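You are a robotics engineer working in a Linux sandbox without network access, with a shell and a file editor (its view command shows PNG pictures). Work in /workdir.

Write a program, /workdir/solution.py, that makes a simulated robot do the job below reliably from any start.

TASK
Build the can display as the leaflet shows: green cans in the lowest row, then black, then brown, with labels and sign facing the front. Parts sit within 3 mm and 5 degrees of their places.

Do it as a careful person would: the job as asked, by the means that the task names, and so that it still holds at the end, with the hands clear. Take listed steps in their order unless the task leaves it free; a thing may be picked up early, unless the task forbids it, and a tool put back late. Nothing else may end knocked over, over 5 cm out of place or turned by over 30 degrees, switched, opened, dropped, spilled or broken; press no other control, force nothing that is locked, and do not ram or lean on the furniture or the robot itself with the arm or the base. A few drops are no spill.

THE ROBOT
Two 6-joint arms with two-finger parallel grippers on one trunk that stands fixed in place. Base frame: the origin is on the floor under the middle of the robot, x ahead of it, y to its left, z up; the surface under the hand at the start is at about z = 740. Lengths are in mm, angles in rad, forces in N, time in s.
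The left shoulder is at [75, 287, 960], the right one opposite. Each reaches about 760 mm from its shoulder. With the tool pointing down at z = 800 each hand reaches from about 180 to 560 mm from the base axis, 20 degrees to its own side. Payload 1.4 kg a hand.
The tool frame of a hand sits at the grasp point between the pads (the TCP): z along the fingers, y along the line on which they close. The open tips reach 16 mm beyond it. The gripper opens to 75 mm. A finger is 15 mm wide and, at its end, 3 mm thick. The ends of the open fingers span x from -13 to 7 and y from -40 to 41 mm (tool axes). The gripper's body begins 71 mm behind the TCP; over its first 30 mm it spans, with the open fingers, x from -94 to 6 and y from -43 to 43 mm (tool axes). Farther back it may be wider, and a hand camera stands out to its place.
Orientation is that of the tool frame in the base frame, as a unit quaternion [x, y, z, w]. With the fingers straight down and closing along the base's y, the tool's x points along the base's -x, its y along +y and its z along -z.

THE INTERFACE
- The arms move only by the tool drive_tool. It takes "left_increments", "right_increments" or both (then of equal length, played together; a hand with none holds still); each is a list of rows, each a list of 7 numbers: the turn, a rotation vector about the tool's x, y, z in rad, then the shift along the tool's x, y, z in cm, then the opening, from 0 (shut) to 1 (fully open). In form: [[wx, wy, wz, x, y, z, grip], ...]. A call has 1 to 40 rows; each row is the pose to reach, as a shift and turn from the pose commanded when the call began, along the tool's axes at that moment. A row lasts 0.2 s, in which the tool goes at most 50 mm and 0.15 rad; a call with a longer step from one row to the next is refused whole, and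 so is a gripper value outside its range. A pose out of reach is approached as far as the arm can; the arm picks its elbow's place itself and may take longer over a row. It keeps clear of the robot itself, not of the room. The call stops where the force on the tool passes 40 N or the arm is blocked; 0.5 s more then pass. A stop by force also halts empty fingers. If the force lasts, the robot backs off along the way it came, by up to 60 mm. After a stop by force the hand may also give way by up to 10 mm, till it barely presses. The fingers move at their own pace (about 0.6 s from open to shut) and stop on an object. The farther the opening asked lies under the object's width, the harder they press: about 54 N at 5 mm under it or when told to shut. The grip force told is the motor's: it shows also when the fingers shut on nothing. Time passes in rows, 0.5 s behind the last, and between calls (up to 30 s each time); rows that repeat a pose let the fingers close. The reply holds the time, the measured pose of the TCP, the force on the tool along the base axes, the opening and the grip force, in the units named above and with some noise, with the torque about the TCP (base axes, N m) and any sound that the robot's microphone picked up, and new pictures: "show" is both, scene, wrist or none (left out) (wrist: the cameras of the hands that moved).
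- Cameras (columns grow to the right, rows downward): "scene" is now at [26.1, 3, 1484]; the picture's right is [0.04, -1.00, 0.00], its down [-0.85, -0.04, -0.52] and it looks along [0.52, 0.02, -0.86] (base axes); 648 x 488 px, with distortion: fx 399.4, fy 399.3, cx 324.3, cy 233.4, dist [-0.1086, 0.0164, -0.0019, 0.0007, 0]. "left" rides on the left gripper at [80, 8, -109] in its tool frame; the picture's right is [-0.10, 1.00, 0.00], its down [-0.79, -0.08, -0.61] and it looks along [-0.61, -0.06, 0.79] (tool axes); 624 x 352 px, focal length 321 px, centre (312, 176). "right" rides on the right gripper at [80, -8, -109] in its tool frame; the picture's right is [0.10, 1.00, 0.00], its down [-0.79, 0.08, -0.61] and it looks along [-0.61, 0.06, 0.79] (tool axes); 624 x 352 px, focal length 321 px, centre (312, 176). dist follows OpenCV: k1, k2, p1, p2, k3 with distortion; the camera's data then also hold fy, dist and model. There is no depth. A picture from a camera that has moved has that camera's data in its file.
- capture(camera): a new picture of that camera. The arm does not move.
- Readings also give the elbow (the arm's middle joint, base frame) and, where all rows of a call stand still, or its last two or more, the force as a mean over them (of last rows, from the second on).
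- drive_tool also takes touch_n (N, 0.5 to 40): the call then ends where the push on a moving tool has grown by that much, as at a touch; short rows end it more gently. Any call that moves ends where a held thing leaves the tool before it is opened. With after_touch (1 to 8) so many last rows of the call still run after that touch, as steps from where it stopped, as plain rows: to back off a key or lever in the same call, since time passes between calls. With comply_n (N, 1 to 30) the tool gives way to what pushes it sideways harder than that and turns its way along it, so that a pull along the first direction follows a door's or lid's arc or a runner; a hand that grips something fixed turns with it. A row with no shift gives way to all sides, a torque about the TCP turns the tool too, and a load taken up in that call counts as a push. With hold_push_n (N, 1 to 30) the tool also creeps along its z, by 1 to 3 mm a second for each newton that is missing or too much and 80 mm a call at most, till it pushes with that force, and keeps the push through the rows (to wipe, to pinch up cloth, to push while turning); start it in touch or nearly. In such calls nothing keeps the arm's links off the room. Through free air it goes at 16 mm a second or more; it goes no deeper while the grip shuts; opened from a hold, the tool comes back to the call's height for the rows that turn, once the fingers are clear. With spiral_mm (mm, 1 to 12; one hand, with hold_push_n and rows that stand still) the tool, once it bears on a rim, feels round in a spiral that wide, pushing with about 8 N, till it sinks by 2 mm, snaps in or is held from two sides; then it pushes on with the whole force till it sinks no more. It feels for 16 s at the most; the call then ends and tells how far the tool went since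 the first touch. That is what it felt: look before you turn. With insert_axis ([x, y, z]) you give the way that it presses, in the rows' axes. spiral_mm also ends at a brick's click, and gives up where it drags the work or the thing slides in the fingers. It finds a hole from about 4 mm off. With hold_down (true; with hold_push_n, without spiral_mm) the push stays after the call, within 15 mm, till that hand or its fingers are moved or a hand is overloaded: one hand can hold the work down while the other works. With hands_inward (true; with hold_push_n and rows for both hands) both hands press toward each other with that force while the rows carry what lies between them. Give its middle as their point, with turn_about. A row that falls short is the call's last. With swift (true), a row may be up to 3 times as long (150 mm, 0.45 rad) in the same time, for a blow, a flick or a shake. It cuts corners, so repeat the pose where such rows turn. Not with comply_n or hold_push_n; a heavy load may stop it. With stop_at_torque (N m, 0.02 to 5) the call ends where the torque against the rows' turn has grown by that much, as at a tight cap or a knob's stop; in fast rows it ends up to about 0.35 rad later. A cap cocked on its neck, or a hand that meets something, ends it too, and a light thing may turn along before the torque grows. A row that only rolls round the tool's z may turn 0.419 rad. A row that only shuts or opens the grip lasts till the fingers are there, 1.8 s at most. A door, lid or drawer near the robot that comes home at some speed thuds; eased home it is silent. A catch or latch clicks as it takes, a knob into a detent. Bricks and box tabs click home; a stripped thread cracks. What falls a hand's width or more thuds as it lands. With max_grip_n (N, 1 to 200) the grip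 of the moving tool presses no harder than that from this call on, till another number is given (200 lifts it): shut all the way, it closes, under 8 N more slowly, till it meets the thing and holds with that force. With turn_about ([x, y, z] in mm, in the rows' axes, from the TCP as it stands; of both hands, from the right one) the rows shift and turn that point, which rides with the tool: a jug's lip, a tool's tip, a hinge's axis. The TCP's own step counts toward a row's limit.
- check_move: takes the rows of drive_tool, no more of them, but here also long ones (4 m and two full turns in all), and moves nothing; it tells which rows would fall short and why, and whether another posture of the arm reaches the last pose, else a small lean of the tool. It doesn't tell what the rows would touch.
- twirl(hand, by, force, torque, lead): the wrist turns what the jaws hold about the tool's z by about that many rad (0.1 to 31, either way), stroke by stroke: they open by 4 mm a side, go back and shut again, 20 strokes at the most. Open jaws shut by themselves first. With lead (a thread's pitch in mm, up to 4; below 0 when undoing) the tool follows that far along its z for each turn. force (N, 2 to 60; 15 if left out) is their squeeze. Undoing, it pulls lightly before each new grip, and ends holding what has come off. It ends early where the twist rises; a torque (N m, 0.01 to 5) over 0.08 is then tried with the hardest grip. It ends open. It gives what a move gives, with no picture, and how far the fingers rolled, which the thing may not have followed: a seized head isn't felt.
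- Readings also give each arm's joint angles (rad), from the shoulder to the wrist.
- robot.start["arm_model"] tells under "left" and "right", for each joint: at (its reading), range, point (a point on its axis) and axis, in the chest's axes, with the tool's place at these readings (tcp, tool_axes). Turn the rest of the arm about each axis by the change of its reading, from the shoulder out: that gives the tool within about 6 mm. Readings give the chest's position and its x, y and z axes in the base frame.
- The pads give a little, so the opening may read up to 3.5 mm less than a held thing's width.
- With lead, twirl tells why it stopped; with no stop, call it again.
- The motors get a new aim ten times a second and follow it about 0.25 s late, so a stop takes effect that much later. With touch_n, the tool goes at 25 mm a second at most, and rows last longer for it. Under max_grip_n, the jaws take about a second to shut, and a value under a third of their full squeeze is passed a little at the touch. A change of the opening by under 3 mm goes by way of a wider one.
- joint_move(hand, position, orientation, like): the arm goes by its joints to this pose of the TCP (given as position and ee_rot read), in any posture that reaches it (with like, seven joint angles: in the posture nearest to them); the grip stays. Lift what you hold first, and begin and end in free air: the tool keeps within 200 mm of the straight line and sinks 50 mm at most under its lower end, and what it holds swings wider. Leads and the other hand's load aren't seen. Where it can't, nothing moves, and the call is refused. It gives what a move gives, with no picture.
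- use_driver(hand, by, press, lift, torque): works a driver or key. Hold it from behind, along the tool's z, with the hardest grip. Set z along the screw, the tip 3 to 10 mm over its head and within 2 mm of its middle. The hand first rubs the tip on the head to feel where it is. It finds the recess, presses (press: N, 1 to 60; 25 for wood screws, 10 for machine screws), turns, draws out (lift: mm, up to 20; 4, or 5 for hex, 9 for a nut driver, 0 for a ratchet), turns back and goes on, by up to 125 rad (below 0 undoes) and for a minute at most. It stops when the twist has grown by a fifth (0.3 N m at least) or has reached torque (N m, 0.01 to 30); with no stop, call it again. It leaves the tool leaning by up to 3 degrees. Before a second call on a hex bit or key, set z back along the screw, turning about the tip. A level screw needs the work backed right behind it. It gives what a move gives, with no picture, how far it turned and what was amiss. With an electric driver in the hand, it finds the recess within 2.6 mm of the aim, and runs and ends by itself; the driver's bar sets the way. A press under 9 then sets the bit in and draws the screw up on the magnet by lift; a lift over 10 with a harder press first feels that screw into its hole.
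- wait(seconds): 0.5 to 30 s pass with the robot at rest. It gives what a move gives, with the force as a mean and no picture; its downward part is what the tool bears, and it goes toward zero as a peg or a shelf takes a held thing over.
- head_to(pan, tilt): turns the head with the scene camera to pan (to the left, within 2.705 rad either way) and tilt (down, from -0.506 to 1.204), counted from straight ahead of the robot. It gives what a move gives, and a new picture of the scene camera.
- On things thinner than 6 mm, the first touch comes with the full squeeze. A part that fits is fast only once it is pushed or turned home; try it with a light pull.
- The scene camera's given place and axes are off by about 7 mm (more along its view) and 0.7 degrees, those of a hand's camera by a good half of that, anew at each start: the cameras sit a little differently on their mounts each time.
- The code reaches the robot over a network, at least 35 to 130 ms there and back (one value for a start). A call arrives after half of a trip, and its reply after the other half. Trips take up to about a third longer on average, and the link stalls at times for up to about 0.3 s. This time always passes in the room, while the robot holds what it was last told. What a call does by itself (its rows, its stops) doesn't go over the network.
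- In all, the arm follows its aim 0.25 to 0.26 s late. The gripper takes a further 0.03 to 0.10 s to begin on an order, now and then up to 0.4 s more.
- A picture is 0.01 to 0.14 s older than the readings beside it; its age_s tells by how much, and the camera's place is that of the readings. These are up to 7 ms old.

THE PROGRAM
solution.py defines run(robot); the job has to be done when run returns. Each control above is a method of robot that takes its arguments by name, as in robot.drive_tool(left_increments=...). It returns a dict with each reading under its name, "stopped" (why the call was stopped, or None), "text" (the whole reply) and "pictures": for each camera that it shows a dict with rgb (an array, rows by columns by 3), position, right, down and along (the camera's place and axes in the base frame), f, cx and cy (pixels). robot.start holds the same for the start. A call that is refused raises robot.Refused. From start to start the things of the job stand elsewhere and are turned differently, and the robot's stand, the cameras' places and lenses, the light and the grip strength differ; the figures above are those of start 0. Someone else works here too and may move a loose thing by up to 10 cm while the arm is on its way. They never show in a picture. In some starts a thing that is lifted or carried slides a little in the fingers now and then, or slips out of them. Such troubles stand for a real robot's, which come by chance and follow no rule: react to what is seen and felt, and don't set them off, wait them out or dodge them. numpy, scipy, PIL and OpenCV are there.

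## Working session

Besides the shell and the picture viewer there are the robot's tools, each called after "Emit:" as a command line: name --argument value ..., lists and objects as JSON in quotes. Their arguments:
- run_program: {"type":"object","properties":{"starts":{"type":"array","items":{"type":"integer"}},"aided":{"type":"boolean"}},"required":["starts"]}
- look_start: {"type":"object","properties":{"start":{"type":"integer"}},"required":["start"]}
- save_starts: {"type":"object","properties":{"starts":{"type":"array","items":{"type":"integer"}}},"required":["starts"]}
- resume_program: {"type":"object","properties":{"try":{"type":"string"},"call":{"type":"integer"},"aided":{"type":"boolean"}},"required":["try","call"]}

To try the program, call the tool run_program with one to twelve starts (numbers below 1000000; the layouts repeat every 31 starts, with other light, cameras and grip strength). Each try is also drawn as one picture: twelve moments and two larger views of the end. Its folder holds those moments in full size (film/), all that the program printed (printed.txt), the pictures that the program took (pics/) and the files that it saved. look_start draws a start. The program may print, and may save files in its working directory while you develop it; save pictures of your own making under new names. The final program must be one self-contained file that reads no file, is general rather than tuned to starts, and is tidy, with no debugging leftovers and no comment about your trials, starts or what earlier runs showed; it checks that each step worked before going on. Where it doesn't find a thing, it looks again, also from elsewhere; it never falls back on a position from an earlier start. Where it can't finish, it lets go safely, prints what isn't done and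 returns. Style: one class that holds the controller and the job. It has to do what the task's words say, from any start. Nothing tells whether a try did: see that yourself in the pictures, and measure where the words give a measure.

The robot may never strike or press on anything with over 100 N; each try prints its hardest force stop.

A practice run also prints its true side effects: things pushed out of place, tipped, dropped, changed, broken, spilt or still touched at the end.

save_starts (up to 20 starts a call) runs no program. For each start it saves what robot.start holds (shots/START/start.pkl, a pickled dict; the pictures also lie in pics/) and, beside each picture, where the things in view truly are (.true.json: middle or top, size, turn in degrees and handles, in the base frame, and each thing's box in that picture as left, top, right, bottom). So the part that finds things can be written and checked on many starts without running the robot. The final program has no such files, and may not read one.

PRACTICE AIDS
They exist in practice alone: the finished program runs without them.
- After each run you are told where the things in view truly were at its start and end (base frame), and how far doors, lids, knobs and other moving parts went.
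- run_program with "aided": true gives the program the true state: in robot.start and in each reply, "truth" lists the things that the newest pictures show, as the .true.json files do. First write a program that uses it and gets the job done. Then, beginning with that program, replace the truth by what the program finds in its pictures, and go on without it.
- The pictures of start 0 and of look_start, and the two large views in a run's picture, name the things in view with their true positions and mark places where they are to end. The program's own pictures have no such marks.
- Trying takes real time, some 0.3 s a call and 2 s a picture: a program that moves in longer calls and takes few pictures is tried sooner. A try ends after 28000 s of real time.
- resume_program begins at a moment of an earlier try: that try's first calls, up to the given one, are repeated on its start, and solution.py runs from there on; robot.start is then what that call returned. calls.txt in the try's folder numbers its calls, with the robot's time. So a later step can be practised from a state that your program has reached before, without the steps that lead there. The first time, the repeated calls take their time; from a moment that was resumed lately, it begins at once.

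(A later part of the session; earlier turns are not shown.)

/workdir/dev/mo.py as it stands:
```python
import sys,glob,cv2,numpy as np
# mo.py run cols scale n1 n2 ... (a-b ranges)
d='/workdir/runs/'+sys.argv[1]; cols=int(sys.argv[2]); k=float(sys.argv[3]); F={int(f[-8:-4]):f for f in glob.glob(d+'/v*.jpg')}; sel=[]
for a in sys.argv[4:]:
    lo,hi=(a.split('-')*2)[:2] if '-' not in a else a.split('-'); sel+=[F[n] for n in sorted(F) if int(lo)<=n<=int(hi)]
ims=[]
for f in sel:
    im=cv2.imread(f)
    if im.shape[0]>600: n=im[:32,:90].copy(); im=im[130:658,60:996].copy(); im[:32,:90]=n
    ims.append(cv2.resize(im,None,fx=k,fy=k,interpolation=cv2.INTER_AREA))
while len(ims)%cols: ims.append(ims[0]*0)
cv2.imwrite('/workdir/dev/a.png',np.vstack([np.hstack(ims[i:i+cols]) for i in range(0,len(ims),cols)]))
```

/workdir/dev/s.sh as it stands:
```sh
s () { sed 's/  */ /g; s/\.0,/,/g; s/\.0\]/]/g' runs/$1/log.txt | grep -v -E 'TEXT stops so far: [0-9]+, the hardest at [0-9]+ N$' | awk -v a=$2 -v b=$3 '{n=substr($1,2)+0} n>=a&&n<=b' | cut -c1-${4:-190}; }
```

Emit:
run_program --starts '[95,100,105,111,124,127,132,135,137,140,141,143]' --aided true

```text
start 95: the program ran to its end; ended at 1154 s after 607 calls; force stops 0; side effects: none; picture: runs/042_start95/film.png
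truly, at the start (base frame, mm): display base middle [366.0, -1.0, 752.0], turned -170.0 degrees; stepped side middle [444.0, -183.0, 835.0], turned 3.0 degrees; stepped side middle [446.0, -228.0, 835.0], turned 3.0 degrees; three-well shelf middle [308.0, 307.0, 746.0], turned 102.0 degrees; slim sweet corn tuna can middle [275.0, -335.0, 768.0], turned -123.0 degrees; slim sweet corn tuna can middle [388.0, -437.0, 768.0], turned -65.0 degrees; slim sweet corn tuna can middle [655.0, -300.0, 768.0], turned -11.0 degrees; three-well shelf middle [434.0, 315.0, 746.0], turned -82.0 degrees; slim hot pepper tuna can middle [277.0, -455.0, 768.0], turned -32.0 degrees; slim hot pepper tuna can middle [510.0, -351.0, 768.0], turned -10.0 degrees; slim hot pepper tuna can middle [594.0, -456.0, 768.0], turned -132.0 degrees; two-well shelf middle [595.0, 251.0, 746.0], turned -91.0 degrees; slim sweet pepper tuna can middle [366.0, -354.0, 768.0], turned -28.0 degrees; slim sweet pepper tuna can middle [474.0, -448.0, 768.0], turned -122.0 degrees; header sign middle [449.0, -273.0, 778.0], turned -177.0 degrees; panel rest middle [446.0, -228.0, 750.0], turned -87.0 degrees
truly, at the end (base frame, mm): display base middle [369.0, 0.0, 752.0], turned -90.0 degrees; stepped side middle [369.0, 115.0, 838.0], turned 0.0 degrees; stepped side middle [370.0, -115.0, 838.0], turned 0.0 degrees; three-well shelf middle [357.0, 0.0, 815.0], turned -90.0 degrees; slim sweet corn tuna can middle [294.0, -2.0, 814.0], turned -90.0 degrees; slim sweet corn tuna can middle [293.0, 75.0, 814.0], turned -90.0 degrees; slim sweet corn tuna can middle [295.0, -77.0, 814.0], turned -90.0 degrees; three-well shelf middle [294.0, -1.0, 785.0], turned 90.0 degrees; slim hot pepper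 tuna can middle [357.0, -76.0, 844.0], turned -89.0 degrees; slim hot pepper tuna can middle [355.0, 74.0, 844.0], turned -89.0 degrees; slim hot pepper tuna can middle [356.0, -1.0, 844.0], turned -88.0 degrees; two-well shelf middle [419.0, 1.0, 845.0], turned -90.0 degrees; slim sweet pepper tuna can middle [420.0, 40.0, 874.0], turned -90.0 degrees; slim sweet pepper tuna can middle [419.0, -40.0, 874.0], turned -89.0 degrees; header sign middle [462.0, 0.0, 932.0], turned -90.0 degrees; tuna fillet tin middle [290.0, -580.0, 753.0], turned -87.0 degrees
[410] Setback: the right arm stopped: stopped in row 9 (right hand): the held thing left the tool; the commanded pose is now the measured one
[411] Setback: a part slipped out of the right hand
[607] The display is built.
wall 1935 cpu 154 {'head_to': 2, 'drive_tool': 1382, 'capture': 348, 'joint_move': 2} calls 607 t 1154.1 placed 14

start 100: the program ran to its end; ended at 1148 s after 587 calls; force stops 0; side effects: none; picture: runs/042_start100/film.png
truly, at the start (base frame, mm): display base middle [344.0, 6.0, 752.0], turned -89.0 degrees; stepped side middle [362.0, -184.0, 835.0], turned 4.0 degrees; stepped side middle [365.0, -229.0, 835.0], turned 4.0 degrees; three-well shelf middle [234.0, 312.0, 746.0], turned -89.0 degrees; slim sweet corn tuna can middle [235.0, -366.0, 768.0], turned -88.0 degrees; slim sweet corn tuna can middle [334.0, -461.0, 768.0], turned -61.0 degrees; slim sweet corn tuna can middle [558.0, -311.0, 768.0], turned -47.0 degrees; three-well shelf middle [353.0, 324.0, 746.0], turned -90.0 degrees; slim hot pepper tuna can middle [214.0, -474.0, 768.0], turned 5.0 degrees; slim hot pepper tuna can middle [438.0, -349.0, 768.0], turned -49.0 degrees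; slim hot pepper tuna can middle [571.0, -417.0, 768.0], turned -125.0 degrees; two-well shelf middle [464.0, 308.0, 746.0], turned -92.0 degrees; slim sweet pepper tuna can middle [331.0, -366.0, 768.0], turned -40.0 degrees; slim sweet pepper tuna can middle [430.0, -451.0, 768.0], turned -113.0 degrees; header sign middle [368.0, -274.0, 778.0], turned -176.0 degrees; panel rest middle [365.0, -229.0, 750.0], turned -86.0 degrees
truly, at the end (base frame, mm): display base middle [369.0, 7.0, 752.0], turned -89.0 degrees; stepped side middle [367.0, 122.0, 838.0], turned 1.0 degrees; stepped side middle [370.0, -108.0, 838.0], turned 1.0 degrees; three-well shelf middle [356.0, 6.0, 815.0], turned -89.0 degrees; slim sweet corn tuna can middle [293.0, -70.0, 814.0], turned -88.0 degrees; slim sweet corn tuna can middle [293.0, 6.0, 814.0], turned -89.0 degrees; slim sweet corn tuna can middle [292.0, 81.0, 814.0], turned -90.0 degrees; three-well shelf middle [293.0, 5.0, 785.0], turned 91.0 degrees; slim hot pepper tuna can middle [358.0, -68.0, 844.0], turned -91.0 degrees; slim hot pepper tuna can middle [355.0, 6.0, 844.0], turned -88.0 degrees; slim hot pepper tuna can middle [355.0, 81.0, 844.0], turned -90.0 degrees; two-well shelf middle [418.0, 7.0, 845.0], turned 91.0 degrees; slim sweet pepper tuna can middle [419.0, -32.0, 874.0], turned -89.0 degrees; slim sweet pepper tuna can middle [417.0, 47.0, 874.0], turned -90.0 degrees; header sign middle [461.0, 8.0, 932.0], turned -89.0 degrees; panel rest middle [365.0, -227.0, 750.0], turned -86.0 degrees
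[51] Setback: the left arm stopped: stopped in row 1 (left hand): the arm was blocked; the commanded pose is now the measured one
[445] Setback: the right arm fell short
[587] The display is built.
wall 1863 cpu 153 {'head_to': 2, 'drive_tool': 1329, 'capture': 326, 'joint_move': 5} calls 587 t 1148.2 placed 14

start 105: the program ran to its end; ended at 372 s after 180 calls; force stops 0; side effects: none; picture: runs/042_start105/film.png
truly, at the start (base frame, mm): display base middle [375.0, 46.0, 752.0], turned 92.0 degrees; stepped side middle [355.0, -146.0, 835.0], turned 0.0 degrees; stepped side middle [356.0, -191.0, 835.0], turned 0.0 degrees; three-well shelf middle [279.0, 362.0, 746.0], turned -87.0 degrees; slim sweet corn tuna can middle [255.0, -305.0, 768.0], turned -125.0 degrees; slim sweet corn tuna can middle [338.0, -434.0, 768.0], turned -95.0 degrees; slim sweet corn tuna can middle [621.0, -280.0, 768.0], turned -53.0 degrees; three-well shelf middle [370.0, 334.0, 746.0], turned -89.0 degrees; slim hot pepper tuna can middle [227.0, -414.0, 768.0], turned -51.0 degrees; slim hot pepper tuna can middle [421.0, -305.0, 768.0], turned -45.0 degrees; slim hot pepper tuna can middle [571.0, -411.0, 768.0], turned -157.0 degrees; two-well shelf middle [574.0, 419.0, 746.0], turned -160.0 degrees; slim sweet pepper tuna can middle [338.0, -305.0, 768.0], turned -45.0 degrees; slim sweet pepper tuna can middle [455.0, -381.0, 768.0], turned -102.0 degrees; header sign middle [356.0, -236.0, 778.0], turned -180.0 degrees; panel rest middle [356.0, -191.0, 750.0], turned -90.0 degrees
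truly, at the end (base frame, mm): display base middle [361.0, 6.0, 752.0], turned -91.0 degrees; stepped side middle [364.0, 121.0, 838.0], turned -1.0 degrees; stepped side middle [356.0, -192.0, 835.0], turned 0.0 degrees; three-well shelf middle [279.0, 362.0, 746.0], turned -87.0 degrees; slim sweet corn tuna can middle [255.0, -305.0, 768.0], turned -125.0 degrees; slim sweet corn tuna can middle [338.0, -434.0, 768.0], turned -95.0 degrees; slim sweet corn tuna can middle [621.0, -280.0, 768.0], turned -53.0 degrees; three-well shelf middle [382.0, 375.0, 746.0], turned -91.0 degrees; slim hot pepper tuna can middle [227.0, -414.0, 768.0], turned -51.0 degrees; slim hot pepper tuna can middle [421.0, -305.0, 768.0], turned -45.0 degrees; slim hot pepper tuna can middle [571.0, -411.0, 768.0], turned -157.0 degrees; two-well shelf middle [574.0, 419.0, 746.0], turned -160.0 degrees; slim sweet pepper tuna can middle [338.0, -305.0, 768.0], turned -45.0 degrees; slim sweet pepper tuna can middle [455.0, -381.0, 768.0], turned -102.0 degrees; header sign middle [356.0, -237.0, 778.0], turned -180.0 degrees; tuna fillet tin middle [240.0, -530.0, 753.0], turned -87.0 degrees
[70] Setback: the right arm cannot reach that far
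[168] Setback: the base cannot be turned
[169] Setback: the base cannot be turned
[170] Setback: the base cannot be turned
[171] Setback: the base cannot be turned
[172] Setback: the base cannot be turned
[173] Setback: the base cannot be turned
[174] Setback: the base cannot be turned
[175] Setback: the base cannot be turned
[176] Setback: the base cannot be turned
[177] Setback: the base cannot be turned
[178] Setback: the base cannot be turned
[179] Setback: the base cannot be turned
[180] Setback: the base cannot be turned
[180] Not done: left side, right side, lowest shelf, middle shelf, top shelf, sign, brown can 1 of the top row, brown can 2 of the top row, black can 1 of the middle row, black can 2 of the middle row, black can 3 of the middle row, green can 1 of the lowest row, green can 2 of the lowest row, green can 3 of the lowest row
wall 681 cpu 148 {'head_to': 2, 'drive_tool': 298, 'capture': 178} calls 180 t 282.8 placed 0

start 111: the program ran to its end; ended at 1661 s after 918 calls; force stops 0; side effects: none; picture: runs/042_start111/film.png
truly, at the start (base frame, mm): display base middle [320.0, 77.0, 752.0], turned 179.0 degrees; stepped side middle [317.0, -86.0, 835.0], turned 3.0 degrees; stepped side middle [319.0, -131.0, 835.0], turned 3.0 degrees; three-well shelf middle [247.0, 347.0, 746.0], turned -69.0 degrees; slim sweet corn tuna can middle [244.0, -246.0, 768.0], turned -119.0 degrees; slim sweet corn tuna can middle [338.0, -337.0, 768.0], turned -65.0 degrees; slim sweet corn tuna can middle [626.0, -241.0, 768.0], turned -20.0 degrees; three-well shelf middle [401.0, 356.0, 746.0], turned -83.0 degrees; slim hot pepper tuna can middle [224.0, -364.0, 768.0], turned -39.0 degrees; slim hot pepper tuna can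 middle [502.0, -157.0, 768.0], turned -10.0 degrees; slim hot pepper tuna can middle [537.0, -284.0, 768.0], turned -118.0 degrees; two-well shelf middle [543.0, 333.0, 746.0], turned 103.0 degrees; slim sweet pepper tuna can middle [343.0, -249.0, 768.0], turned -33.0 degrees; slim sweet pepper tuna can middle [425.0, -270.0, 768.0], turned -102.0 degrees; header sign middle [321.0, -176.0, 778.0], turned -177.0 degrees; tuna fillet tin middle [240.0, -480.0, 753.0], turned -87.0 degrees
truly, at the end (base frame, mm): display base middle [354.0, 69.0, 752.0], turned -91.0 degrees; stepped side middle [356.0, 185.0, 838.0], turned -1.0 degrees; stepped side middle [353.0, -45.0, 838.0], turned -1.0 degrees; three-well shelf middle [280.0, 70.0, 785.0], turned 89.0 degrees; slim sweet corn tuna can middle [281.0, 70.0, 814.0], turned -90.0 degrees; slim sweet corn tuna can middle [280.0, 145.0, 814.0], turned -90.0 degrees; slim sweet corn tuna can middle [280.0, -4.0, 814.0], turned -90.0 degrees; three-well shelf middle [342.0, 70.0, 815.0], turned 89.0 degrees; slim hot pepper tuna can middle [341.0, -6.0, 844.0], turned -90.0 degrees; slim hot pepper tuna can middle [343.0, 70.0, 844.0], turned -91.0 degrees; slim hot pepper tuna can middle [343.0, 144.0, 844.0], turned -91.0 degrees; two-well shelf middle [404.0, 68.0, 845.0], turned -90.0 degrees; slim sweet pepper tuna can middle [405.0, 108.0, 874.0], turned -91.0 degrees; slim sweet pepper tuna can middle [404.0, 29.0, 874.0], turned -92.0 degrees; header sign middle [447.0, 68.0, 932.0], turned -91.0 degrees; tuna fillet tin middle [240.0, -480.0, 753.0], turned -87.0 degrees
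[29] Setback: a long row was not as it had been
[121] Setback: the left arm stopped: stopped in row 1 (left hand): the held thing left the tool; the commanded pose is now the measured one
[579] Setback: the right arm stopped: stopped in row 9 (right hand): the held thing left the tool; the commanded pose is now the measured one
[580] Setback: a part slipped out of the right hand
[743] Setback: the right arm stopped: stopped in row 13 (right hand): the held thing left the tool; the commanded pose is now the measured one
[744] Setback: a part slipped out of the right hand
[918] The display is built.
wall 2861 cpu 237 {'head_to': 2, 'drive_tool': 2116, 'capture': 451, 'joint_move': 5} calls 918 t 1661.1 placed 14

start 124: the program ran to its end; ended at 1177 s after 642 calls; force stops 0; side effects: none; picture: runs/042_start124/film.png
truly, at the start (base frame, mm): display base middle [480.0, 46.0, 752.0], turned 166.0 degrees; stepped side middle [424.0, -143.0, 835.0], turned -1.0 degrees; stepped side middle [423.0, -188.0, 835.0], turned -1.0 degrees; three-well shelf middle [348.0, 371.0, 746.0], turned -68.0 degrees; slim sweet corn tuna can middle [355.0, -305.0, 768.0], turned -125.0 degrees; slim sweet corn tuna can middle [436.0, -427.0, 768.0], turned -74.0 degrees; slim sweet corn tuna can middle [615.0, -283.0, 768.0], turned -31.0 degrees; three-well shelf middle [487.0, 366.0, 746.0], turned -88.0 degrees; slim hot pepper tuna can middle [319.0, -405.0, 768.0], turned -74.0 degrees; slim hot pepper tuna can middle [632.0, -172.0, 768.0], turned -38.0 degrees; slim hot pepper tuna can middle [684.0, -373.0, 768.0], turned 31.0 degrees; two-well shelf middle [614.0, 355.0, 746.0], turned -70.0 degrees; slim sweet pepper tuna can middle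 [484.0, -305.0, 768.0], turned -61.0 degrees; slim sweet pepper tuna can middle [553.0, -405.0, 768.0], turned -110.0 degrees; header sign middle [423.0, -233.0, 778.0], turned 179.0 degrees; tuna fillet tin middle [340.0, -530.0, 753.0], turned -87.0 degrees
truly, at the end (base frame, mm): display base middle [378.0, 6.0, 752.0], turned -89.0 degrees; stepped side middle [377.0, 121.0, 838.0], turned 1.0 degrees; stepped side middle [379.0, -109.0, 838.0], turned 1.0 degrees; three-well shelf middle [303.0, 4.0, 785.0], turned -89.0 degrees; slim sweet corn tuna can middle [302.0, 79.0, 814.0], turned -91.0 degrees; slim sweet corn tuna can middle [303.0, 5.0, 814.0], turned -90.0 degrees; slim sweet corn tuna can middle [304.0, -71.0, 814.0], turned -90.0 degrees; three-well shelf middle [365.0, 6.0, 815.0], turned -89.0 degrees; slim hot pepper tuna can middle [366.0, 6.0, 844.0], turned -89.0 degrees; slim hot pepper tuna can middle [365.0, 82.0, 844.0], turned -90.0 degrees; slim hot pepper tuna can middle [366.0, -69.0, 844.0], turned -90.0 degrees; two-well shelf middle [427.0, 6.0, 845.0], turned -90.0 degrees; slim sweet pepper tuna can middle [428.0, -34.0, 874.0], turned -91.0 degrees; slim sweet pepper tuna can middle [428.0, 47.0, 874.0], turned -91.0 degrees; header sign middle [471.0, 6.0, 932.0], turned -89.0 degrees; tuna fillet tin middle [340.0, -530.0, 753.0], turned -87.0 degrees
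[29] Setback: a long row was not as it had been
[642] The display is built.
wall 2010 cpu 164 {'head_to': 2, 'drive_tool': 1423, 'capture': 366} calls 642 t 1176.8 placed 14

start 127: the program ran to its end; ended at 953 s after 428 calls; force stops 1, the hardest at 40 N; side effects: rk tuna was pushed out of place; cd side1 is still touched; picture: runs/042_start127/film.png
truly, at the start (base frame, mm): display base middle [373.0, 124.0, 752.0], turned 175.0 degrees; stepped side middle [435.0, -40.0, 835.0], turned 0.0 degrees; stepped side middle [435.0, -85.0, 835.0], turned 0.0 degrees; three-well shelf middle [286.0, 426.0, 746.0], turned -96.0 degrees; slim sweet corn tuna can middle [300.0, -203.0, 768.0], turned -105.0 degrees; slim sweet corn tuna can middle [395.0, -281.0, 768.0], turned -91.0 degrees; slim sweet corn tuna can middle [615.0, -192.0, 768.0], turned -22.0 degrees; three-well shelf middle [452.0, 439.0, 746.0], turned -66.0 degrees; slim hot pepper tuna can middle [287.0, -322.0, 768.0], turned -136.0 degrees; slim hot pepper tuna can middle [511.0, -200.0, 768.0], turned -68.0 degrees; slim hot pepper tuna can middle [616.0, -285.0, 768.0], turned -116.0 degrees; two-well shelf middle [616.0, 225.0, 746.0], turned -82.0 degrees; slim sweet pepper tuna can middle [422.0, -201.0, 768.0], turned -40.0 degrees; slim sweet pepper tuna can middle [485.0, -291.0, 768.0], turned -151.0 degrees; header sign middle [435.0, -130.0, 778.0], turned -180.0 degrees; tuna fillet tin middle [290.0, -430.0, 753.0], turned -87.0 degrees
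truly, at the end (base frame, mm): display base middle [278.0, -56.0, 752.0], turned -141.0 degrees; stepped side middle [298.0, -36.0, 769.0], turned -52.0 degrees; stepped side middle [193.0, -126.0, 839.0], turned -51.0 degrees; three-well shelf middle [557.0, 208.0, 746.0], turned -87.0 degrees; slim sweet corn tuna can middle [287.0, -360.0, 768.0], turned -76.0 degrees; slim sweet corn tuna can middle [379.0, -335.0, 768.0], turned -115.0 degrees; slim sweet corn tuna can middle [615.0, -192.0, 768.0], turned -22.0 degrees; three-well shelf middle [468.0, 468.0, 746.0], turned -52.0 degrees; slim hot pepper tuna can middle [307.0, -408.0, 768.0], turned -121.0 degrees; slim hot pepper tuna can middle [514.0, -276.0, 768.0], turned -12.0 degrees; slim hot pepper tuna can middle [616.0, -285.0, 768.0], turned -116.0 degrees; two-well shelf middle [608.0, 526.0, 746.0], turned -19.0 degrees; slim sweet pepper tuna can middle [428.0, -314.0, 768.0], turned 5.0 degrees; slim sweet pepper tuna can middle [480.0, -316.0, 768.0], turned -174.0 degrees; header sign middle [380.0, -289.0, 778.0], turned -157.0 degrees; tuna fillet tin middle [298.0, -484.0, 753.0], turned -96.0 degrees
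[128] Setback: the left arm stopped: stopped in row 4 (left hand): the force on the tool passed its limit at 40 N (the readings are from after the stop); the commanded pose is now the measured one
[238] Setback: the lowest shelf did not go in
[262] Setback: a base is not to be found
[276] Setback: a base is not to be found
[290] Setback: a base is not to be found
[304] Setback: a base is not to be found
[318] Setback: a base is not to be found
[332] Setback: a base is not to be found
[346] Setback: a base is not to be found
[360] Setback: a base is not to be found
[374] Setback: a base is not to be found
[388] Setback: a base is not to be found
[402] Setback: a base is not to be found
[416] Setback: a base is not to be found
[427] Setback: a base is not to be found
[428] Not done: lowest shelf, middle shelf, top shelf, sign, brown can 1 of the top row, brown can 2 of the top row, black can 1 of the middle row, black can 2 of the middle row, black can 3 of the middle row, green can 1 of the lowest row, green can 2 of the lowest row, green can 3 of the lowest row
wall 2035 cpu 220 {'head_to': 2, 'drive_tool': 1400, 'capture': 355, 'joint_move': 2} calls 428 t 953.3 placed 2

start 132: the program ran to its end; ended at 454 s after 257 calls; force stops 0; side effects: none; picture: runs/042_start132/film.png
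truly, at the start (base frame, mm): display base middle [488.0, -13.0, 752.0], turned -6.0 degrees; stepped side middle [483.0, -186.0, 835.0], turned 4.0 degrees; stepped side middle [486.0, -231.0, 835.0], turned 4.0 degrees; three-well shelf middle [336.0, 309.0, 746.0], turned -103.0 degrees; slim sweet corn tuna can middle [342.0, -350.0, 768.0], turned -125.0 degrees; slim sweet corn tuna can middle [440.0, -468.0, 768.0], turned -72.0 degrees; slim sweet corn tuna can middle [604.0, -351.0, 768.0], turned -45.0 degrees; three-well shelf middle [506.0, 302.0, 746.0], turned -102.0 degrees; slim hot pepper tuna can middle [358.0, -454.0, 768.0], turned -82.0 degrees; slim hot pepper tuna can middle [521.0, -355.0, 768.0], turned -45.0 degrees; slim hot pepper tuna can middle [661.0, -436.0, 768.0], turned -115.0 degrees; two-well shelf middle [702.0, 264.0, 746.0], turned -147.0 degrees; slim sweet pepper tuna can middle [433.0, -359.0, 768.0], turned -46.0 degrees; slim sweet pepper tuna can middle [560.0, -455.0, 768.0], turned 161.0 degrees; header sign middle [489.0, -276.0, 778.0], turned -176.0 degrees; tuna fillet tin middle [340.0, -580.0, 753.0], turned -87.0 degrees
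truly, at the end (base frame, mm): display base middle [368.0, -19.0, 752.0], turned -91.0 degrees; stepped side middle [370.0, 96.0, 838.0], turned -1.0 degrees; stepped side middle [366.0, -134.0, 838.0], turned -1.0 degrees; three-well shelf middle [355.0, -20.0, 815.0], turned 89.0 degrees; slim sweet corn tuna can middle [342.0, -350.0, 768.0], turned -125.0 degrees; slim sweet corn tuna can middle [440.0, -468.0, 768.0], turned -72.0 degrees; slim sweet corn tuna can middle [604.0, -351.0, 768.0], turned -45.0 degrees; three-well shelf middle [293.0, -18.0, 785.0], turned 89.0 degrees; slim hot pepper tuna can middle [358.0, -454.0, 768.0], turned -82.0 degrees; slim hot pepper tuna can middle [521.0, -355.0, 768.0], turned -45.0 degrees; slim hot pepper tuna can middle [661.0, -436.0, 768.0], turned -115.0 degrees; two-well shelf middle [702.0, 264.0, 746.0], turned -147.0 degrees; slim sweet pepper tuna can middle [433.0, -359.0, 768.0], turned -46.0 degrees; slim sweet pepper tuna can middle [560.0, -455.0, 768.0], turned 161.0 degrees; header sign middle [489.0, -276.0, 778.0], turned -176.0 degrees; tuna fillet tin middle [340.0, -580.0, 753.0], turned -87.0 degrees
[242] Setback: no short row is within reach
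[243] Setback: no short row is within reach
[244] Setback: no short row is within reach
[245] Setback: no short row is within reach
[246] Setback: no short row is within reach
[247] Setback: no short row is within reach
[248] Setback: no short row is within reach
[249] Setback: no short row is within reach
[250] Setback: no short row is within reach
[251] Setback: no short row is within reach
[252] Setback: no short row is within reach
[253] Setback: no short row is within reach
[254] Setback: no short row is within reach
[255] Setback: no short row is within reach
[257] Not done: top shelf, sign, brown can 1 of the top row, brown can 2 of the top row, black can 1 of the middle row, black can 2 of the middle row, black can 3 of the middle row, green can 1 of the lowest row, green can 2 of the lowest row, green can 3 of the lowest row
wall 762 cpu 69 {'head_to': 2, 'drive_tool': 502, 'capture': 160} calls 257 t 453.6 placed 4

start 135: the program ran to its end; ended at 1112 s after 577 calls; force stops 0; side effects: none; picture: runs/042_start135/film.png
truly, at the start (base frame, mm): display base middle [374.0, 39.0, 752.0], turned -91.0 degrees; stepped side middle [503.0, -145.0, 835.0], turned -1.0 degrees; stepped side middle [502.0, -190.0, 835.0], turned -1.0 degrees; three-well shelf middle [294.0, 338.0, 746.0], turned -81.0 degrees; slim sweet corn tuna can middle [321.0, -181.0, 768.0], turned -99.0 degrees; slim sweet corn tuna can middle [279.0, -313.0, 768.0], turned -86.0 degrees; slim sweet corn tuna can middle [554.0, -305.0, 768.0], turned -45.0 degrees; three-well shelf middle [454.0, 329.0, 746.0], turned -95.0 degrees; slim hot pepper tuna can middle [303.0, -417.0, 768.0], turned 29.0 degrees; slim hot pepper tuna can middle [471.0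, -305.0, 768.0], turned -45.0 degrees; slim hot pepper tuna can middle [670.0, -296.0, 768.0], turned -118.0 degrees; two-well shelf middle [604.0, 328.0, 746.0], turned 78.0 degrees; slim sweet pepper tuna can middle [381.0, -316.0, 768.0], turned -39.0 degrees; slim sweet pepper tuna can middle [444.0, -416.0, 768.0], turned -116.0 degrees; header sign middle [501.0, -235.0, 778.0], turned 179.0 degrees; panel rest middle [502.0, -190.0, 750.0], turned -91.0 degrees
truly, at the end (base frame, mm): display base middle [358.0, 5.0, 752.0], turned -91.0 degrees; stepped side middle [359.0, 121.0, 838.0], turned -1.0 degrees; stepped side middle [356.0, -109.0, 838.0], turned -1.0 degrees; three-well shelf middle [344.0, 6.0, 815.0], turned -91.0 degrees; slim sweet corn tuna can middle [281.0, 6.0, 814.0], turned -91.0 degrees; slim sweet corn tuna can middle [281.0, -68.0, 814.0], turned -92.0 degrees; slim sweet corn tuna can middle [282.0, 81.0, 814.0], turned -90.0 degrees; three-well shelf middle [282.0, 6.0, 785.0], turned 90.0 degrees; slim hot pepper tuna can middle [344.0, -68.0, 844.0], turned -91.0 degrees; slim hot pepper tuna can middle [344.0, 82.0, 844.0], turned -90.0 degrees; slim hot pepper tuna can middle [343.0, 7.0, 844.0], turned -92.0 degrees; two-well shelf middle [406.0, 5.0, 845.0], turned -91.0 degrees; slim sweet pepper tuna can middle [405.0, -35.0, 874.0], turned -88.0 degrees; slim sweet pepper tuna can middle [406.0, 44.0, 874.0], turned -89.0 degrees; header sign middle [450.0, 5.0, 932.0], turned -91.0 degrees; tuna fillet tin middle [290.0, -530.0, 753.0], turned -87.0 degrees
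[577] The display is built.
wall 1836 cpu 150 {'head_to': 3, 'drive_tool': 1285, 'capture': 346} calls 577 t 1111.9 placed 14

start 137: the program ran to its end; ended at 1466 s after 797 calls; force stops 0; side effects: none; picture: runs/042_start137/film.png
truly, at the start (base frame, mm): display base middle [412.0, -15.0, 752.0], turned 93.0 degrees; stepped side middle [437.0, -190.0, 835.0], turned 2.0 degrees; stepped side middle [438.0, -235.0, 835.0], turned 2.0 degrees; three-well shelf middle [291.0, 273.0, 746.0], turned -88.0 degrees; slim sweet corn tuna can middle [266.0, -351.0, 768.0], turned -128.0 degrees; slim sweet corn tuna can middle [388.0, -437.0, 768.0], turned -65.0 degrees; slim sweet corn tuna can middle [618.0, -291.0, 768.0], turned -24.0 degrees; three-well shelf middle [426.0, 291.0, 746.0], turned 98.0 degrees; slim hot pepper tuna can middle [266.0, -469.0, 768.0], turned -52.0 degrees; slim hot pepper tuna can middle [524.0, -353.0, 768.0], turned -65.0 degrees; slim hot pepper tuna can middle [669.0, -383.0, 768.0], turned -99.0 degrees; two-well shelf middle [524.0, 299.0, 746.0], turned -90.0 degrees; slim sweet pepper tuna can middle [410.0, -353.0, 768.0], turned -50.0 degrees; slim sweet pepper tuna can middle [496.0, -455.0, 768.0], turned -106.0 degrees; header sign middle [439.0, -280.0, 778.0], turned -178.0 degrees; panel rest middle [438.0, -235.0, 750.0], turned -88.0 degrees
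truly, at the end (base frame, mm): display base middle [353.0, -19.0, 752.0], turned -88.0 degrees; stepped side middle [349.0, 96.0, 838.0], turned 2.0 degrees; stepped side middle [355.0, -134.0, 838.0], turned 2.0 degrees; three-well shelf middle [277.0, -21.0, 785.0], turned 92.0 degrees; slim sweet corn tuna can middle [276.0, -21.0, 814.0], turned -89.0 degrees; slim sweet corn tuna can middle [274.0, 52.0, 814.0], turned -86.0 degrees; slim sweet corn tuna can middle [279.0, -96.0, 814.0], turned -89.0 degrees; three-well shelf middle [339.0, -20.0, 815.0], turned 92.0 degrees; slim hot pepper tuna can middle [341.0, -95.0, 844.0], turned -88.0 degrees; slim hot pepper tuna can middle [336.0, 54.0, 844.0], turned -87.0 degrees; slim hot pepper tuna can middle [339.0, -20.0, 844.0], turned -88.0 degrees; two-well shelf middle [401.0, -18.0, 845.0], turned 91.0 degrees; slim sweet pepper tuna can middle [400.0, 22.0, 874.0], turned -89.0 degrees; slim sweet pepper tuna can middle [403.0, -57.0, 874.0], turned -89.0 degrees; header sign middle [445.0, -17.0, 932.0], turned -88.0 degrees; tuna fillet tin middle [290.0, -580.0, 753.0], turned -87.0 degrees
[78] Setback: no clear way for the left arm
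[307] Setback: the left side did not go in
[797] The display is built.
wall 2619 cpu 212 {'head_to': 2, 'drive_tool': 1887, 'capture': 466} calls 797 t 1465.7 placed 14

start 140: the program ran to its end; ended at 1207 s after 614 calls; force stops 0; side effects: none; picture: runs/042_start140/film.png
truly, at the start (base frame, mm): display base middle [473.0, -17.0, 752.0], turned 176.0 degrees; stepped side middle [497.0, -185.0, 835.0], turned 5.0 degrees; stepped side middle [500.0, -230.0, 835.0], turned 5.0 degrees; three-well shelf middle [323.0, 276.0, 746.0], turned -82.0 degrees; slim sweet corn tuna can middle [330.0, -339.0, 768.0], turned -119.0 degrees; slim sweet corn tuna can middle [438.0, -437.0, 768.0], turned -65.0 degrees; slim sweet corn tuna can middle [669.0, -344.0, 768.0], turned -29.0 degrees; three-well shelf middle [450.0, 316.0, 746.0], turned -94.0 degrees; slim hot pepper tuna can middle [334.0, -435.0, 768.0], turned -74.0 degrees; slim hot pepper tuna can middle [540.0, -350.0, 768.0], turned -48.0 degrees; slim hot pepper tuna can middle [619.0, -449.0, 768.0], turned -92.0 degrees; two-well shelf middle [589.0, 312.0, 746.0], turned -80.0 degrees; slim sweet pepper tuna can middle [443.0, -350.0, 768.0], turned -36.0 degrees; slim sweet pepper tuna can middle [544.0, -450.0, 768.0], turned -100.0 degrees; header sign middle [504.0, -275.0, 778.0], turned -175.0 degrees; tuna fillet tin middle [340.0, -580.0, 753.0], turned -87.0 degrees
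truly, at the end (base frame, mm): display base middle [372.0, -3.0, 752.0], turned -90.0 degrees; stepped side middle [372.0, 112.0, 838.0], turned 0.0 degrees; stepped side middle [371.0, -118.0, 838.0], turned 0.0 degrees; three-well shelf middle [359.0, -3.0, 815.0], turned 90.0 degrees; slim sweet corn tuna can middle [295.0, -4.0, 814.0], turned -90.0 degrees; slim sweet corn tuna can middle [295.0, 71.0, 814.0], turned -90.0 degrees; slim sweet corn tuna can middle [296.0, -79.0, 814.0], turned -91.0 degrees; three-well shelf middle [296.0, -3.0, 785.0], turned 90.0 degrees; slim hot pepper tuna can middle [358.0, 71.0, 844.0], turned -88.0 degrees; slim hot pepper tuna can middle [358.0, -4.0, 844.0], turned -91.0 degrees; slim hot pepper tuna can middle [358.0, -79.0, 844.0], turned -91.0 degrees; two-well shelf middle [420.0, -3.0, 845.0], turned 90.0 degrees; slim sweet pepper tuna can middle [421.0, 36.0, 874.0], turned -91.0 degrees; slim sweet pepper tuna can middle [419.0, -44.0, 874.0], turned -89.0 degrees; header sign middle [464.0, -3.0, 932.0], turned -90.0 degrees; tuna fillet tin middle [340.0, -580.0, 753.0], turned -87.0 degrees
[614] The display is built.
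wall 1938 cpu 154 {'head_to': 2, 'drive_tool': 1384, 'capture': 356} calls 614 t 1207.2 placed 14

start 141: the program ran to its end; ended at 1281 s after 687 calls; force stops 0; side effects: none; picture: runs/042_start141/film.png
truly, at the start (base frame, mm): display base middle [503.0, 110.0, 752.0], turned -178.0 degrees; stepped side middle [457.0, -77.0, 835.0], turned 15.0 degrees; stepped side middle [469.0, -120.0, 835.0], turned 15.0 degrees; three-well shelf middle [279.0, 395.0, 746.0], turned -84.0 degrees; slim sweet corn tuna can middle [296.0, -142.0, 768.0], turned -127.0 degrees; slim sweet corn tuna can middle [388.0, -337.0, 768.0], turned -65.0 degrees; slim sweet corn tuna can middle [554.0, -255.0, 768.0], turned -45.0 degrees; three-well shelf middle [288.0, 72.0, 746.0], turned -83.0 degrees; slim hot pepper tuna can middle [282.0, -372.0, 768.0], turned -69.0 degrees; slim hot pepper tuna can middle [471.0, -255.0, 768.0], turned -45.0 degrees; slim hot pepper tuna can middle [571.0, -371.0, 768.0], turned -97.0 degrees; two-well shelf middle [518.0, 358.0, 746.0], turned 171.0 degrees; slim sweet pepper tuna can middle [295.0, -247.0, 768.0], turned -40.0 degrees; slim sweet pepper tuna can middle [480.0, -361.0, 768.0], turned -130.0 degrees; header sign middle [480.0, -164.0, 778.0], turned -165.0 degrees; tuna fillet tin middle [290.0, -480.0, 753.0], turned -87.0 degrees
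truly, at the end (base frame, mm): display base middle [357.0, 105.0, 752.0], turned -92.0 degrees; stepped side middle [361.0, 220.0, 838.0], turned -2.0 degrees; stepped side middle [353.0, -10.0, 838.0], turned -2.0 degrees; three-well shelf middle [282.0, 107.0, 785.0], turned 88.0 degrees; slim sweet corn tuna can middle [284.0, 181.0, 814.0], turned -93.0 degrees; slim sweet corn tuna can middle [281.0, 106.0, 814.0], turned -91.0 degrees; slim sweet corn tuna can middle [279.0, 31.0, 814.0], turned -92.0 degrees; three-well shelf middle [344.0, 105.0, 815.0], turned -92.0 degrees; slim hot pepper tuna can middle [340.0, 29.0, 844.0], turned -92.0 degrees; slim hot pepper tuna can middle [343.0, 104.0, 844.0], turned -94.0 degrees; slim hot pepper tuna can middle [347.0, 179.0, 844.0], turned -91.0 degrees; two-well shelf middle [406.0, 103.0, 845.0], turned 88.0 degrees; slim sweet pepper tuna can middle [403.0, 62.0, 874.0], turned -89.0 degrees; slim sweet pepper tuna can middle [406.0, 142.0, 874.0], turned -94.0 degrees; header sign middle [449.0, 102.0, 932.0], turned -92.0 degrees; tuna fillet tin middle [290.0, -480.0, 753.0], turned -87.0 degrees
[687] The display is built.
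wall 2115 cpu 166 {'head_to': 2, 'drive_tool': 1508, 'capture': 394} calls 687 t 1281.0 placed 14

start 143: the program ran to its end; ended at 1181 s after 628 calls; force stops 0; side effects: none; picture: runs/042_start143/film.png
truly, at the start (base frame, mm): display base middle [436.0, -3.0, 752.0], turned -84.0 degrees; stepped side middle [381.0, -193.0, 835.0], turned -2.0 degrees; stepped side middle [379.0, -238.0, 835.0], turned -2.0 degrees; three-well shelf middle [347.0, 294.0, 746.0], turned -84.0 degrees; slim sweet corn tuna can middle [281.0, -346.0, 768.0], turned -88.0 degrees; slim sweet corn tuna can middle [388.0, -437.0, 768.0], turned -65.0 degrees; slim sweet corn tuna can middle [672.0, -272.0, 768.0], turned -97.0 degrees; three-well shelf middle [626.0, 149.0, 746.0], turned 93.0 degrees; slim hot pepper tuna can middle [279.0, -457.0, 768.0], turned 86.0 degrees; slim hot pepper tuna can middle [563.0, -285.0, 768.0], turned -68.0 degrees; slim hot pepper tuna can middle [576.0, -377.0, 768.0], turned -153.0 degrees; two-well shelf middle [508.0, 304.0, 746.0], turned -87.0 degrees; slim sweet pepper tuna can middle [366.0, -355.0, 768.0], turned -40.0 degrees; slim sweet pepper tuna can middle [534.0, -470.0, 768.0], turned -139.0 degrees; header sign middle [378.0, -283.0, 778.0], turned 178.0 degrees; panel rest middle [379.0, -238.0, 750.0], turned -92.0 degrees
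truly, at the end (base frame, mm): display base middle [364.0, 11.0, 752.0], turned -87.0 degrees; stepped side middle [359.0, 126.0, 838.0], turned 3.0 degrees; stepped side middle [370.0, -104.0, 838.0], turned 3.0 degrees; three-well shelf middle [290.0, 7.0, 785.0], turned -87.0 degrees; slim sweet corn tuna can middle [289.0, 8.0, 814.0], turned -88.0 degrees; slim sweet corn tuna can middle [285.0, 81.0, 814.0], turned -86.0 degrees; slim sweet corn tuna can middle [292.0, -68.0, 814.0], turned -88.0 degrees; three-well shelf middle [351.0, 9.0, 815.0], turned 93.0 degrees; slim hot pepper tuna can middle [354.0, -66.0, 844.0], turned -86.0 degrees; slim hot pepper tuna can middle [346.0, 85.0, 844.0], turned -87.0 degrees; slim hot pepper tuna can middle [352.0, 9.0, 844.0], turned -88.0 degrees; two-well shelf middle [414.0, 12.0, 845.0], turned 93.0 degrees; slim sweet pepper tuna can middle [414.0, -29.0, 874.0], turned -86.0 degrees; slim sweet pepper tuna can middle [413.0, 53.0, 874.0], turned -88.0 degrees; header sign middle [457.0, 14.0, 932.0], turned -87.0 degrees; panel rest middle [379.0, -239.0, 750.0], turned -92.0 degrees
[628] The display is built.
wall 1923 cpu 166 {'head_to': 3, 'drive_tool': 1345, 'capture': 359} calls 628 t 1181.5 placed 14
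```

```bash
cd /workdir; . dev/s.sh; s 042_start105 55 170 220 | grep -v -E 'shut|lined' | head -60
```

```text
[67 125s] look right 2 seen; shor3*0.42/1.00/5
[70 128s] PRINT Setback: the right arm cannot reach that far
[71 128s] look scene 10 seen; side5*0.29/0.03/0 side4*0.36/0.17/0
[73 136s] reach left base0 est [366.2 51.5 740.1] yaw -177.3 tilt 0.2 TRUE [365, 50, 752] -177.0 0 z[740, 765] grasp 32 [-127.5 40. 29.2] tilt 30
[76 148s] look left 5 seen; can14*0.07/1.00/0
[81 154s] look left 4 seen; can14*0.21/1.00/1
[84 159s] drag 26 [366. 21.] -90
[88 163s] look left 3 seen; can14*0.14/0.07/3
[107 180s] dragged base0 est [372.7 14.7 740. ] yaw -85.3 tilt 0.0 TRUE [372, 14, 752] -85.0 0 z[740, 765]
[108 180s] reach left base0 est [372.9 14.8 740. ] yaw -85.3 tilt 0.0 TRUE [372, 14, 752] -85.0 0 z[740, 765] grasp 32 [-127.5 40. 29.2] tilt 30
[120 201s] drag 5 [366. 21.] -90
[129 211s] dragged base0 est [361.6 5.8 740. ] yaw -91.7 tilt 0.0 TRUE [361, 6, 752] -92.0 0 z[740, 765]
[130 211s] STEP left side
[132 211s] reach right side4 est [ 356.7 -147.6 748. ] yaw 0.2 tilt 0.1 TRUE [356, -147, 835] 0.0 0 z[748, 923] grasp 4 [33. 0. 70.] tilt 40
[141 234s] look right 5 seen; side4*0.80/0.02/1
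[141 234s] insert left side
[143 243s] post [-74.3 288.5 131.3] cpu 0.1
[156 261s] miss side4 0.4 1.7 0.1 [ 0.1 -0.2 0.9] [-0.2 -0.4 0.1] [364, 121, 839] -1.0 0 z[751, 927]
[156 261s] work True (8.1 -1.0 6.6|-0 -5 0) (0.1 -0.4 0.1|-0 -0 0) [364, 121, 839] -1.0 0 z[751, 927]
[158 265s] let go side4 est [365.7 120.5 751.8] yaw -1.5 tilt 0.5 TRUE [364, 121, 838] -1.0 0 z[751, 926]
[160 265s] look right 2 seen; shor3*0.67/0.05/19
[160 265s] miss side4 9.7 0.9 0.3 [-9.1 -2.8 0.8] [-0.1 0.1 0.3] [364, 121, 838] -1.0 0 z[751, 926]
[162 270s] miss side4 10.7 1.3 0.7 [-9.3 -3.9 1. ] [-0.2 -0.2 0.7] [364, 121, 838] -1.0 0 z[751, 926]
[164 272s] miss side4 10.4 0.9 0.7 [-8.9 -4. 0.9] [-0.5 -0. 0.7] [364, 121, 838] -1.0 0 z[751, 926]
[165 272s] look scene 8 seen; can13*0.13/1.00/1 can14*0.49/1.00/0
[168 283s] PRINT Setback: the base cannot be turned
[169 283s] PRINT Setback: the base cannot be turned
[170 283s] PRINT Setback: the base cannot be turned
```

```bash
cd /workdir; . dev/s.sh; s 042_start127 0 240 220 | grep -v -E 'shut|lined' | cut -c1-200 | head -70
```

```text
[17 38s] look right 14 seen; shor3*0.29/1.00/0
[26 61s] surveyed 15 room 208 615 base0:0.26 sign6:0.25 can7:0.83 can8:0.68 can9:0.85 can10:0.97 can11:0.72 can12:0.72 can13:0.70 can14:0.59 black green black green brown brown black green
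[26 61s] STEP set_base
[27 61s] shunt long1 [280.1 477.8] 80 tilt 0
[27 61s] reach left long1 est [288.9 428.7 740. ] yaw 83.6 tilt 0.0 TRUE [286, 426, 746] -96.0 0 z[740, 752] grasp 2 [ 0. 0. 18.] tilt 0
[38 88s] look left 1 seen; long1*0.34/0.02/5
[42 97s] let go long1 est [274. 428. 750.3] yaw 74.7 tilt 10.6
[43 97s] shunt long2 [470.9 466.1] 128 tilt 0
[43 97s] reach left long2 est [455.4 434.4 739.9] yaw 113.9 tilt 0.0 TRUE [452, 439, 746] -66.0 0 z[740, 752] grasp 10 [ 0. 0. 18.] tilt 0
[56 124s] let go long2 est [472.1 464. 740.4] yaw 127.7 tilt 0.1 TRUE [468, 468, 746] -52.0 0 z[740, 752]
[57 124s] shunt shor3 [610.6 526.1] 161 tilt 0
[57 124s] reach left shor3 est [619.8 220.5 739.9] yaw 97.9 tilt 0.0 TRUE [616, 225, 746] -82.0 0 z[740, 752] grasp 92 [ 0. 0. 21.4] tilt 40
[70 155s] let go shor3 est [612.7 521.5 739.4] yaw 160.4 tilt 0.3 TRUE [608, 526, 746] -19.0 0 z[740, 752]
[71 155s] reach left base0 est [376.2 120.1 740. ] yaw 174.4 tilt 0.0 TRUE [373, 124, 752] 175.0 0 z[740, 765] grasp 32 [-127.5 40. 29.2] tilt 30
[85 181s] drag 36 [366. 132.] -90
[114 211s] dragged base0 est [348.5 129.7 740. ] yaw -93.6 tilt 0.0 TRUE [346, 133, 752] -93.0 0 z[740, 765]
[115 211s] reach left base0 est [348.5 129.6 740. ] yaw -93.6 tilt 0.0 TRUE [346, 133, 752] -93.0 0 z[740, 765] grasp 32 [-127.5 40. 29.2] tilt 30
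[126 230s] TEXT stops so far: 1, the hardest at 40 N | stopped in row 4 (left hand): the force on the tool passed its limit at 40 N (the readings are from after the stop); the commanded pose is now th
[128 232s] PRINT Setback: the left arm stopped: stopped in row 4 (left hand): the force on the tool passed its limit at 40 N (the readings are from after the stop); the commanded pose is now the measu
[129 232s] reach left base0 est [348.5 129.5 739.9] yaw -93.6 tilt 0.0 TRUE [346, 133, 752] -93.0 0 z[740, 765] grasp 42 [-127.5 80. 29.2] tilt 30
[138 248s] drag 4 [366. 123.] -90
[147 258s] dragged base0 est [359.9 111.2 740. ] yaw -91.1 tilt 0.0 TRUE [358, 115, 752] -91.0 0 z[740, 765]
[148 258s] STEP left side
[150 258s] reach left side5 est [436.6 -44.3 748. ] yaw -0.2 tilt 0.1 TRUE [435, -40, 835] 0.0 0 z[748, 923] grasp 4 [33. 0. 70.] tilt 40
[158 277s] insert left side
[160 287s] post [ -42.1 -378.8 155.5] cpu 0.1
[161 287s] look right 4 seen; side5:0.83/1.00/0 long1*0.33/0.12/0
[176 310s] miss side5 1.0 0.5 0.1 [-0.5 -0.7 0.4] [-0.1 0.1 -0.1] [360, 230, 838] -1.0 0 z[751, 926]
[176 310s] work True (5.3 -1.6 7.1|-0 -4 0) (-0.5 -0.5 0.5|-0 0 -0) [360, 230, 838] -1.0 0 z[751, 926]
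[178 315s] let go side5 est [361.6 225.7 751.4] yaw -1.2 tilt 0.1 TRUE [360, 230, 838] -1.0 0 z[751, 926]
[180 315s] miss side5 0.7 0.7 0.0 [-0.4 -0.5 0.5] [-0.2 0.1 -0. ] [360, 230, 838] -1.0 0 z[751, 926]
[180 315s] STEP right side
[181 315s] reach right side4 est [436.3 -89.2 748. ] yaw -0.2 tilt 0.1 TRUE [435, -85, 835] 0.0 0 z[748, 923] grasp 4 [33. 0. 70.] tilt 40
[190 336s] insert right side
[192 344s] post [ -0.4 306. 129.9] cpu 0.1
[205 363s] miss side4 0.3 2.7 0.1 [-0. -0.2 1.4] [-0.2 -0.7 0.1] [356, 0, 840] -1.0 1 z[751, 928]
[205 363s] work True (5.2 -0.7 3.9|-0 -5 0) (-0.0 -0.3 0.2|-0 -1 0) [356, 0, 840] -1.0 1 z[751, 928]
[207 369s] let go side4 est [357. -3.7 752.3] yaw -1.1 tilt 0.7 TRUE [356, 0, 838] -1.0 0 z[751, 926]
[209 369s] miss side4 0.4 0.3 0.1 [-0. -0.1 0.2] [-0.4 0. -0.1] [356, 0, 838] -1.0 0 z[751, 926]
[209 369s] STEP lowest shelf
[210 369s] reach left long1 est [274.3 420.3 740.4] yaw 74.0 tilt 0.2 grasp 2 [ 0. 0. 18.] tilt 0
[219 393s] insert lowest shelf
[222 411s] post [ -91.6 -365.7 129.1] cpu 0.1
[223 411s] look right 0 seen; side4*0.11/0.00/1 long1*0.22/0.01/5 shor3*0.38/0.10/3 base0*0.28/0.08/12 side5*0.17/0.04/16
[224 411s] look left 0 seen; long1*0.22/0.07/8 base0*0.12/1.00/4 side4*0.04/0.04/1
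[225 411s] look right 0 seen; side4*0.14/0.01/2 long1*0.38/0.01/2 shor3*0.26/0.06/2 base0*0.28/0.01/7 side5*0.23/0.02/9
[226 411s] look left 0 seen; long1*0.27/0.02/4 base0*0.12/1.00/2 side4*0.07/0.01/1
[235 429s] look right 2 seen; side4*0.04/0.02/0 long1*0.49/0.04/6 base0*0.29/1.00/3 side5*0.24/0.04/1
[236 429s] look left 1 seen; long1:0.66/0.23/4 side4*0.22/0.05/3 base0*0.00/1.00/0
[238 435s] work False 
[238 435s] PRINT Setback: the lowest shelf did not go in
[239 435s] look left 1 seen; long1:0.65/1.00/0 base0*0.00/1.00/0 side4*0.00/1.00/0
```

```bash
cd /workdir; . dev/s.sh; s 042_start127 27 43 220; s 042_start127 210 222 220; python dev/mo.py 042_start127 3 0.55 27-42 57 71 210-224
```

```text
[27 61s] shunt long1 [280.1 477.8] 80 tilt 0
[27 61s] reach left long1 est [288.9 428.7 740. ] yaw 83.6 tilt 0.0 TRUE [286, 426, 746] -96.0 0 z[740, 752] grasp 2 [ 0. 0. 18.] tilt 0
[34 82s] shut 60.1 off [ 0.1 0.1 -1.2] [-0. 0.1 -0.1]
[38 88s] look left 1 seen; long1*0.34/0.02/5
[42 97s] let go long1 est [274. 428. 750.3] yaw 74.7 tilt 10.6
[43 97s] shunt long2 [470.9 466.1] 128 tilt 0
[43 97s] reach left long2 est [455.4 434.4 739.9] yaw 113.9 tilt 0.0 TRUE [452, 439, 746] -66.0 0 z[740, 752] grasp 10 [ 0. 0. 18.] tilt 0
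[210 369s] reach left long1 est [274.3 420.3 740.4] yaw 74.0 tilt 0.2 grasp 2 [ 0. 0. 18.] tilt 0
[217 390s] shut 60.1 off [0.5 0.6 0.2] [-0.1 0.5 0.1]
[219 393s] insert lowest shelf
[222 411s] post [ -91.6 -365.7 129.1] cpu 0.1
```

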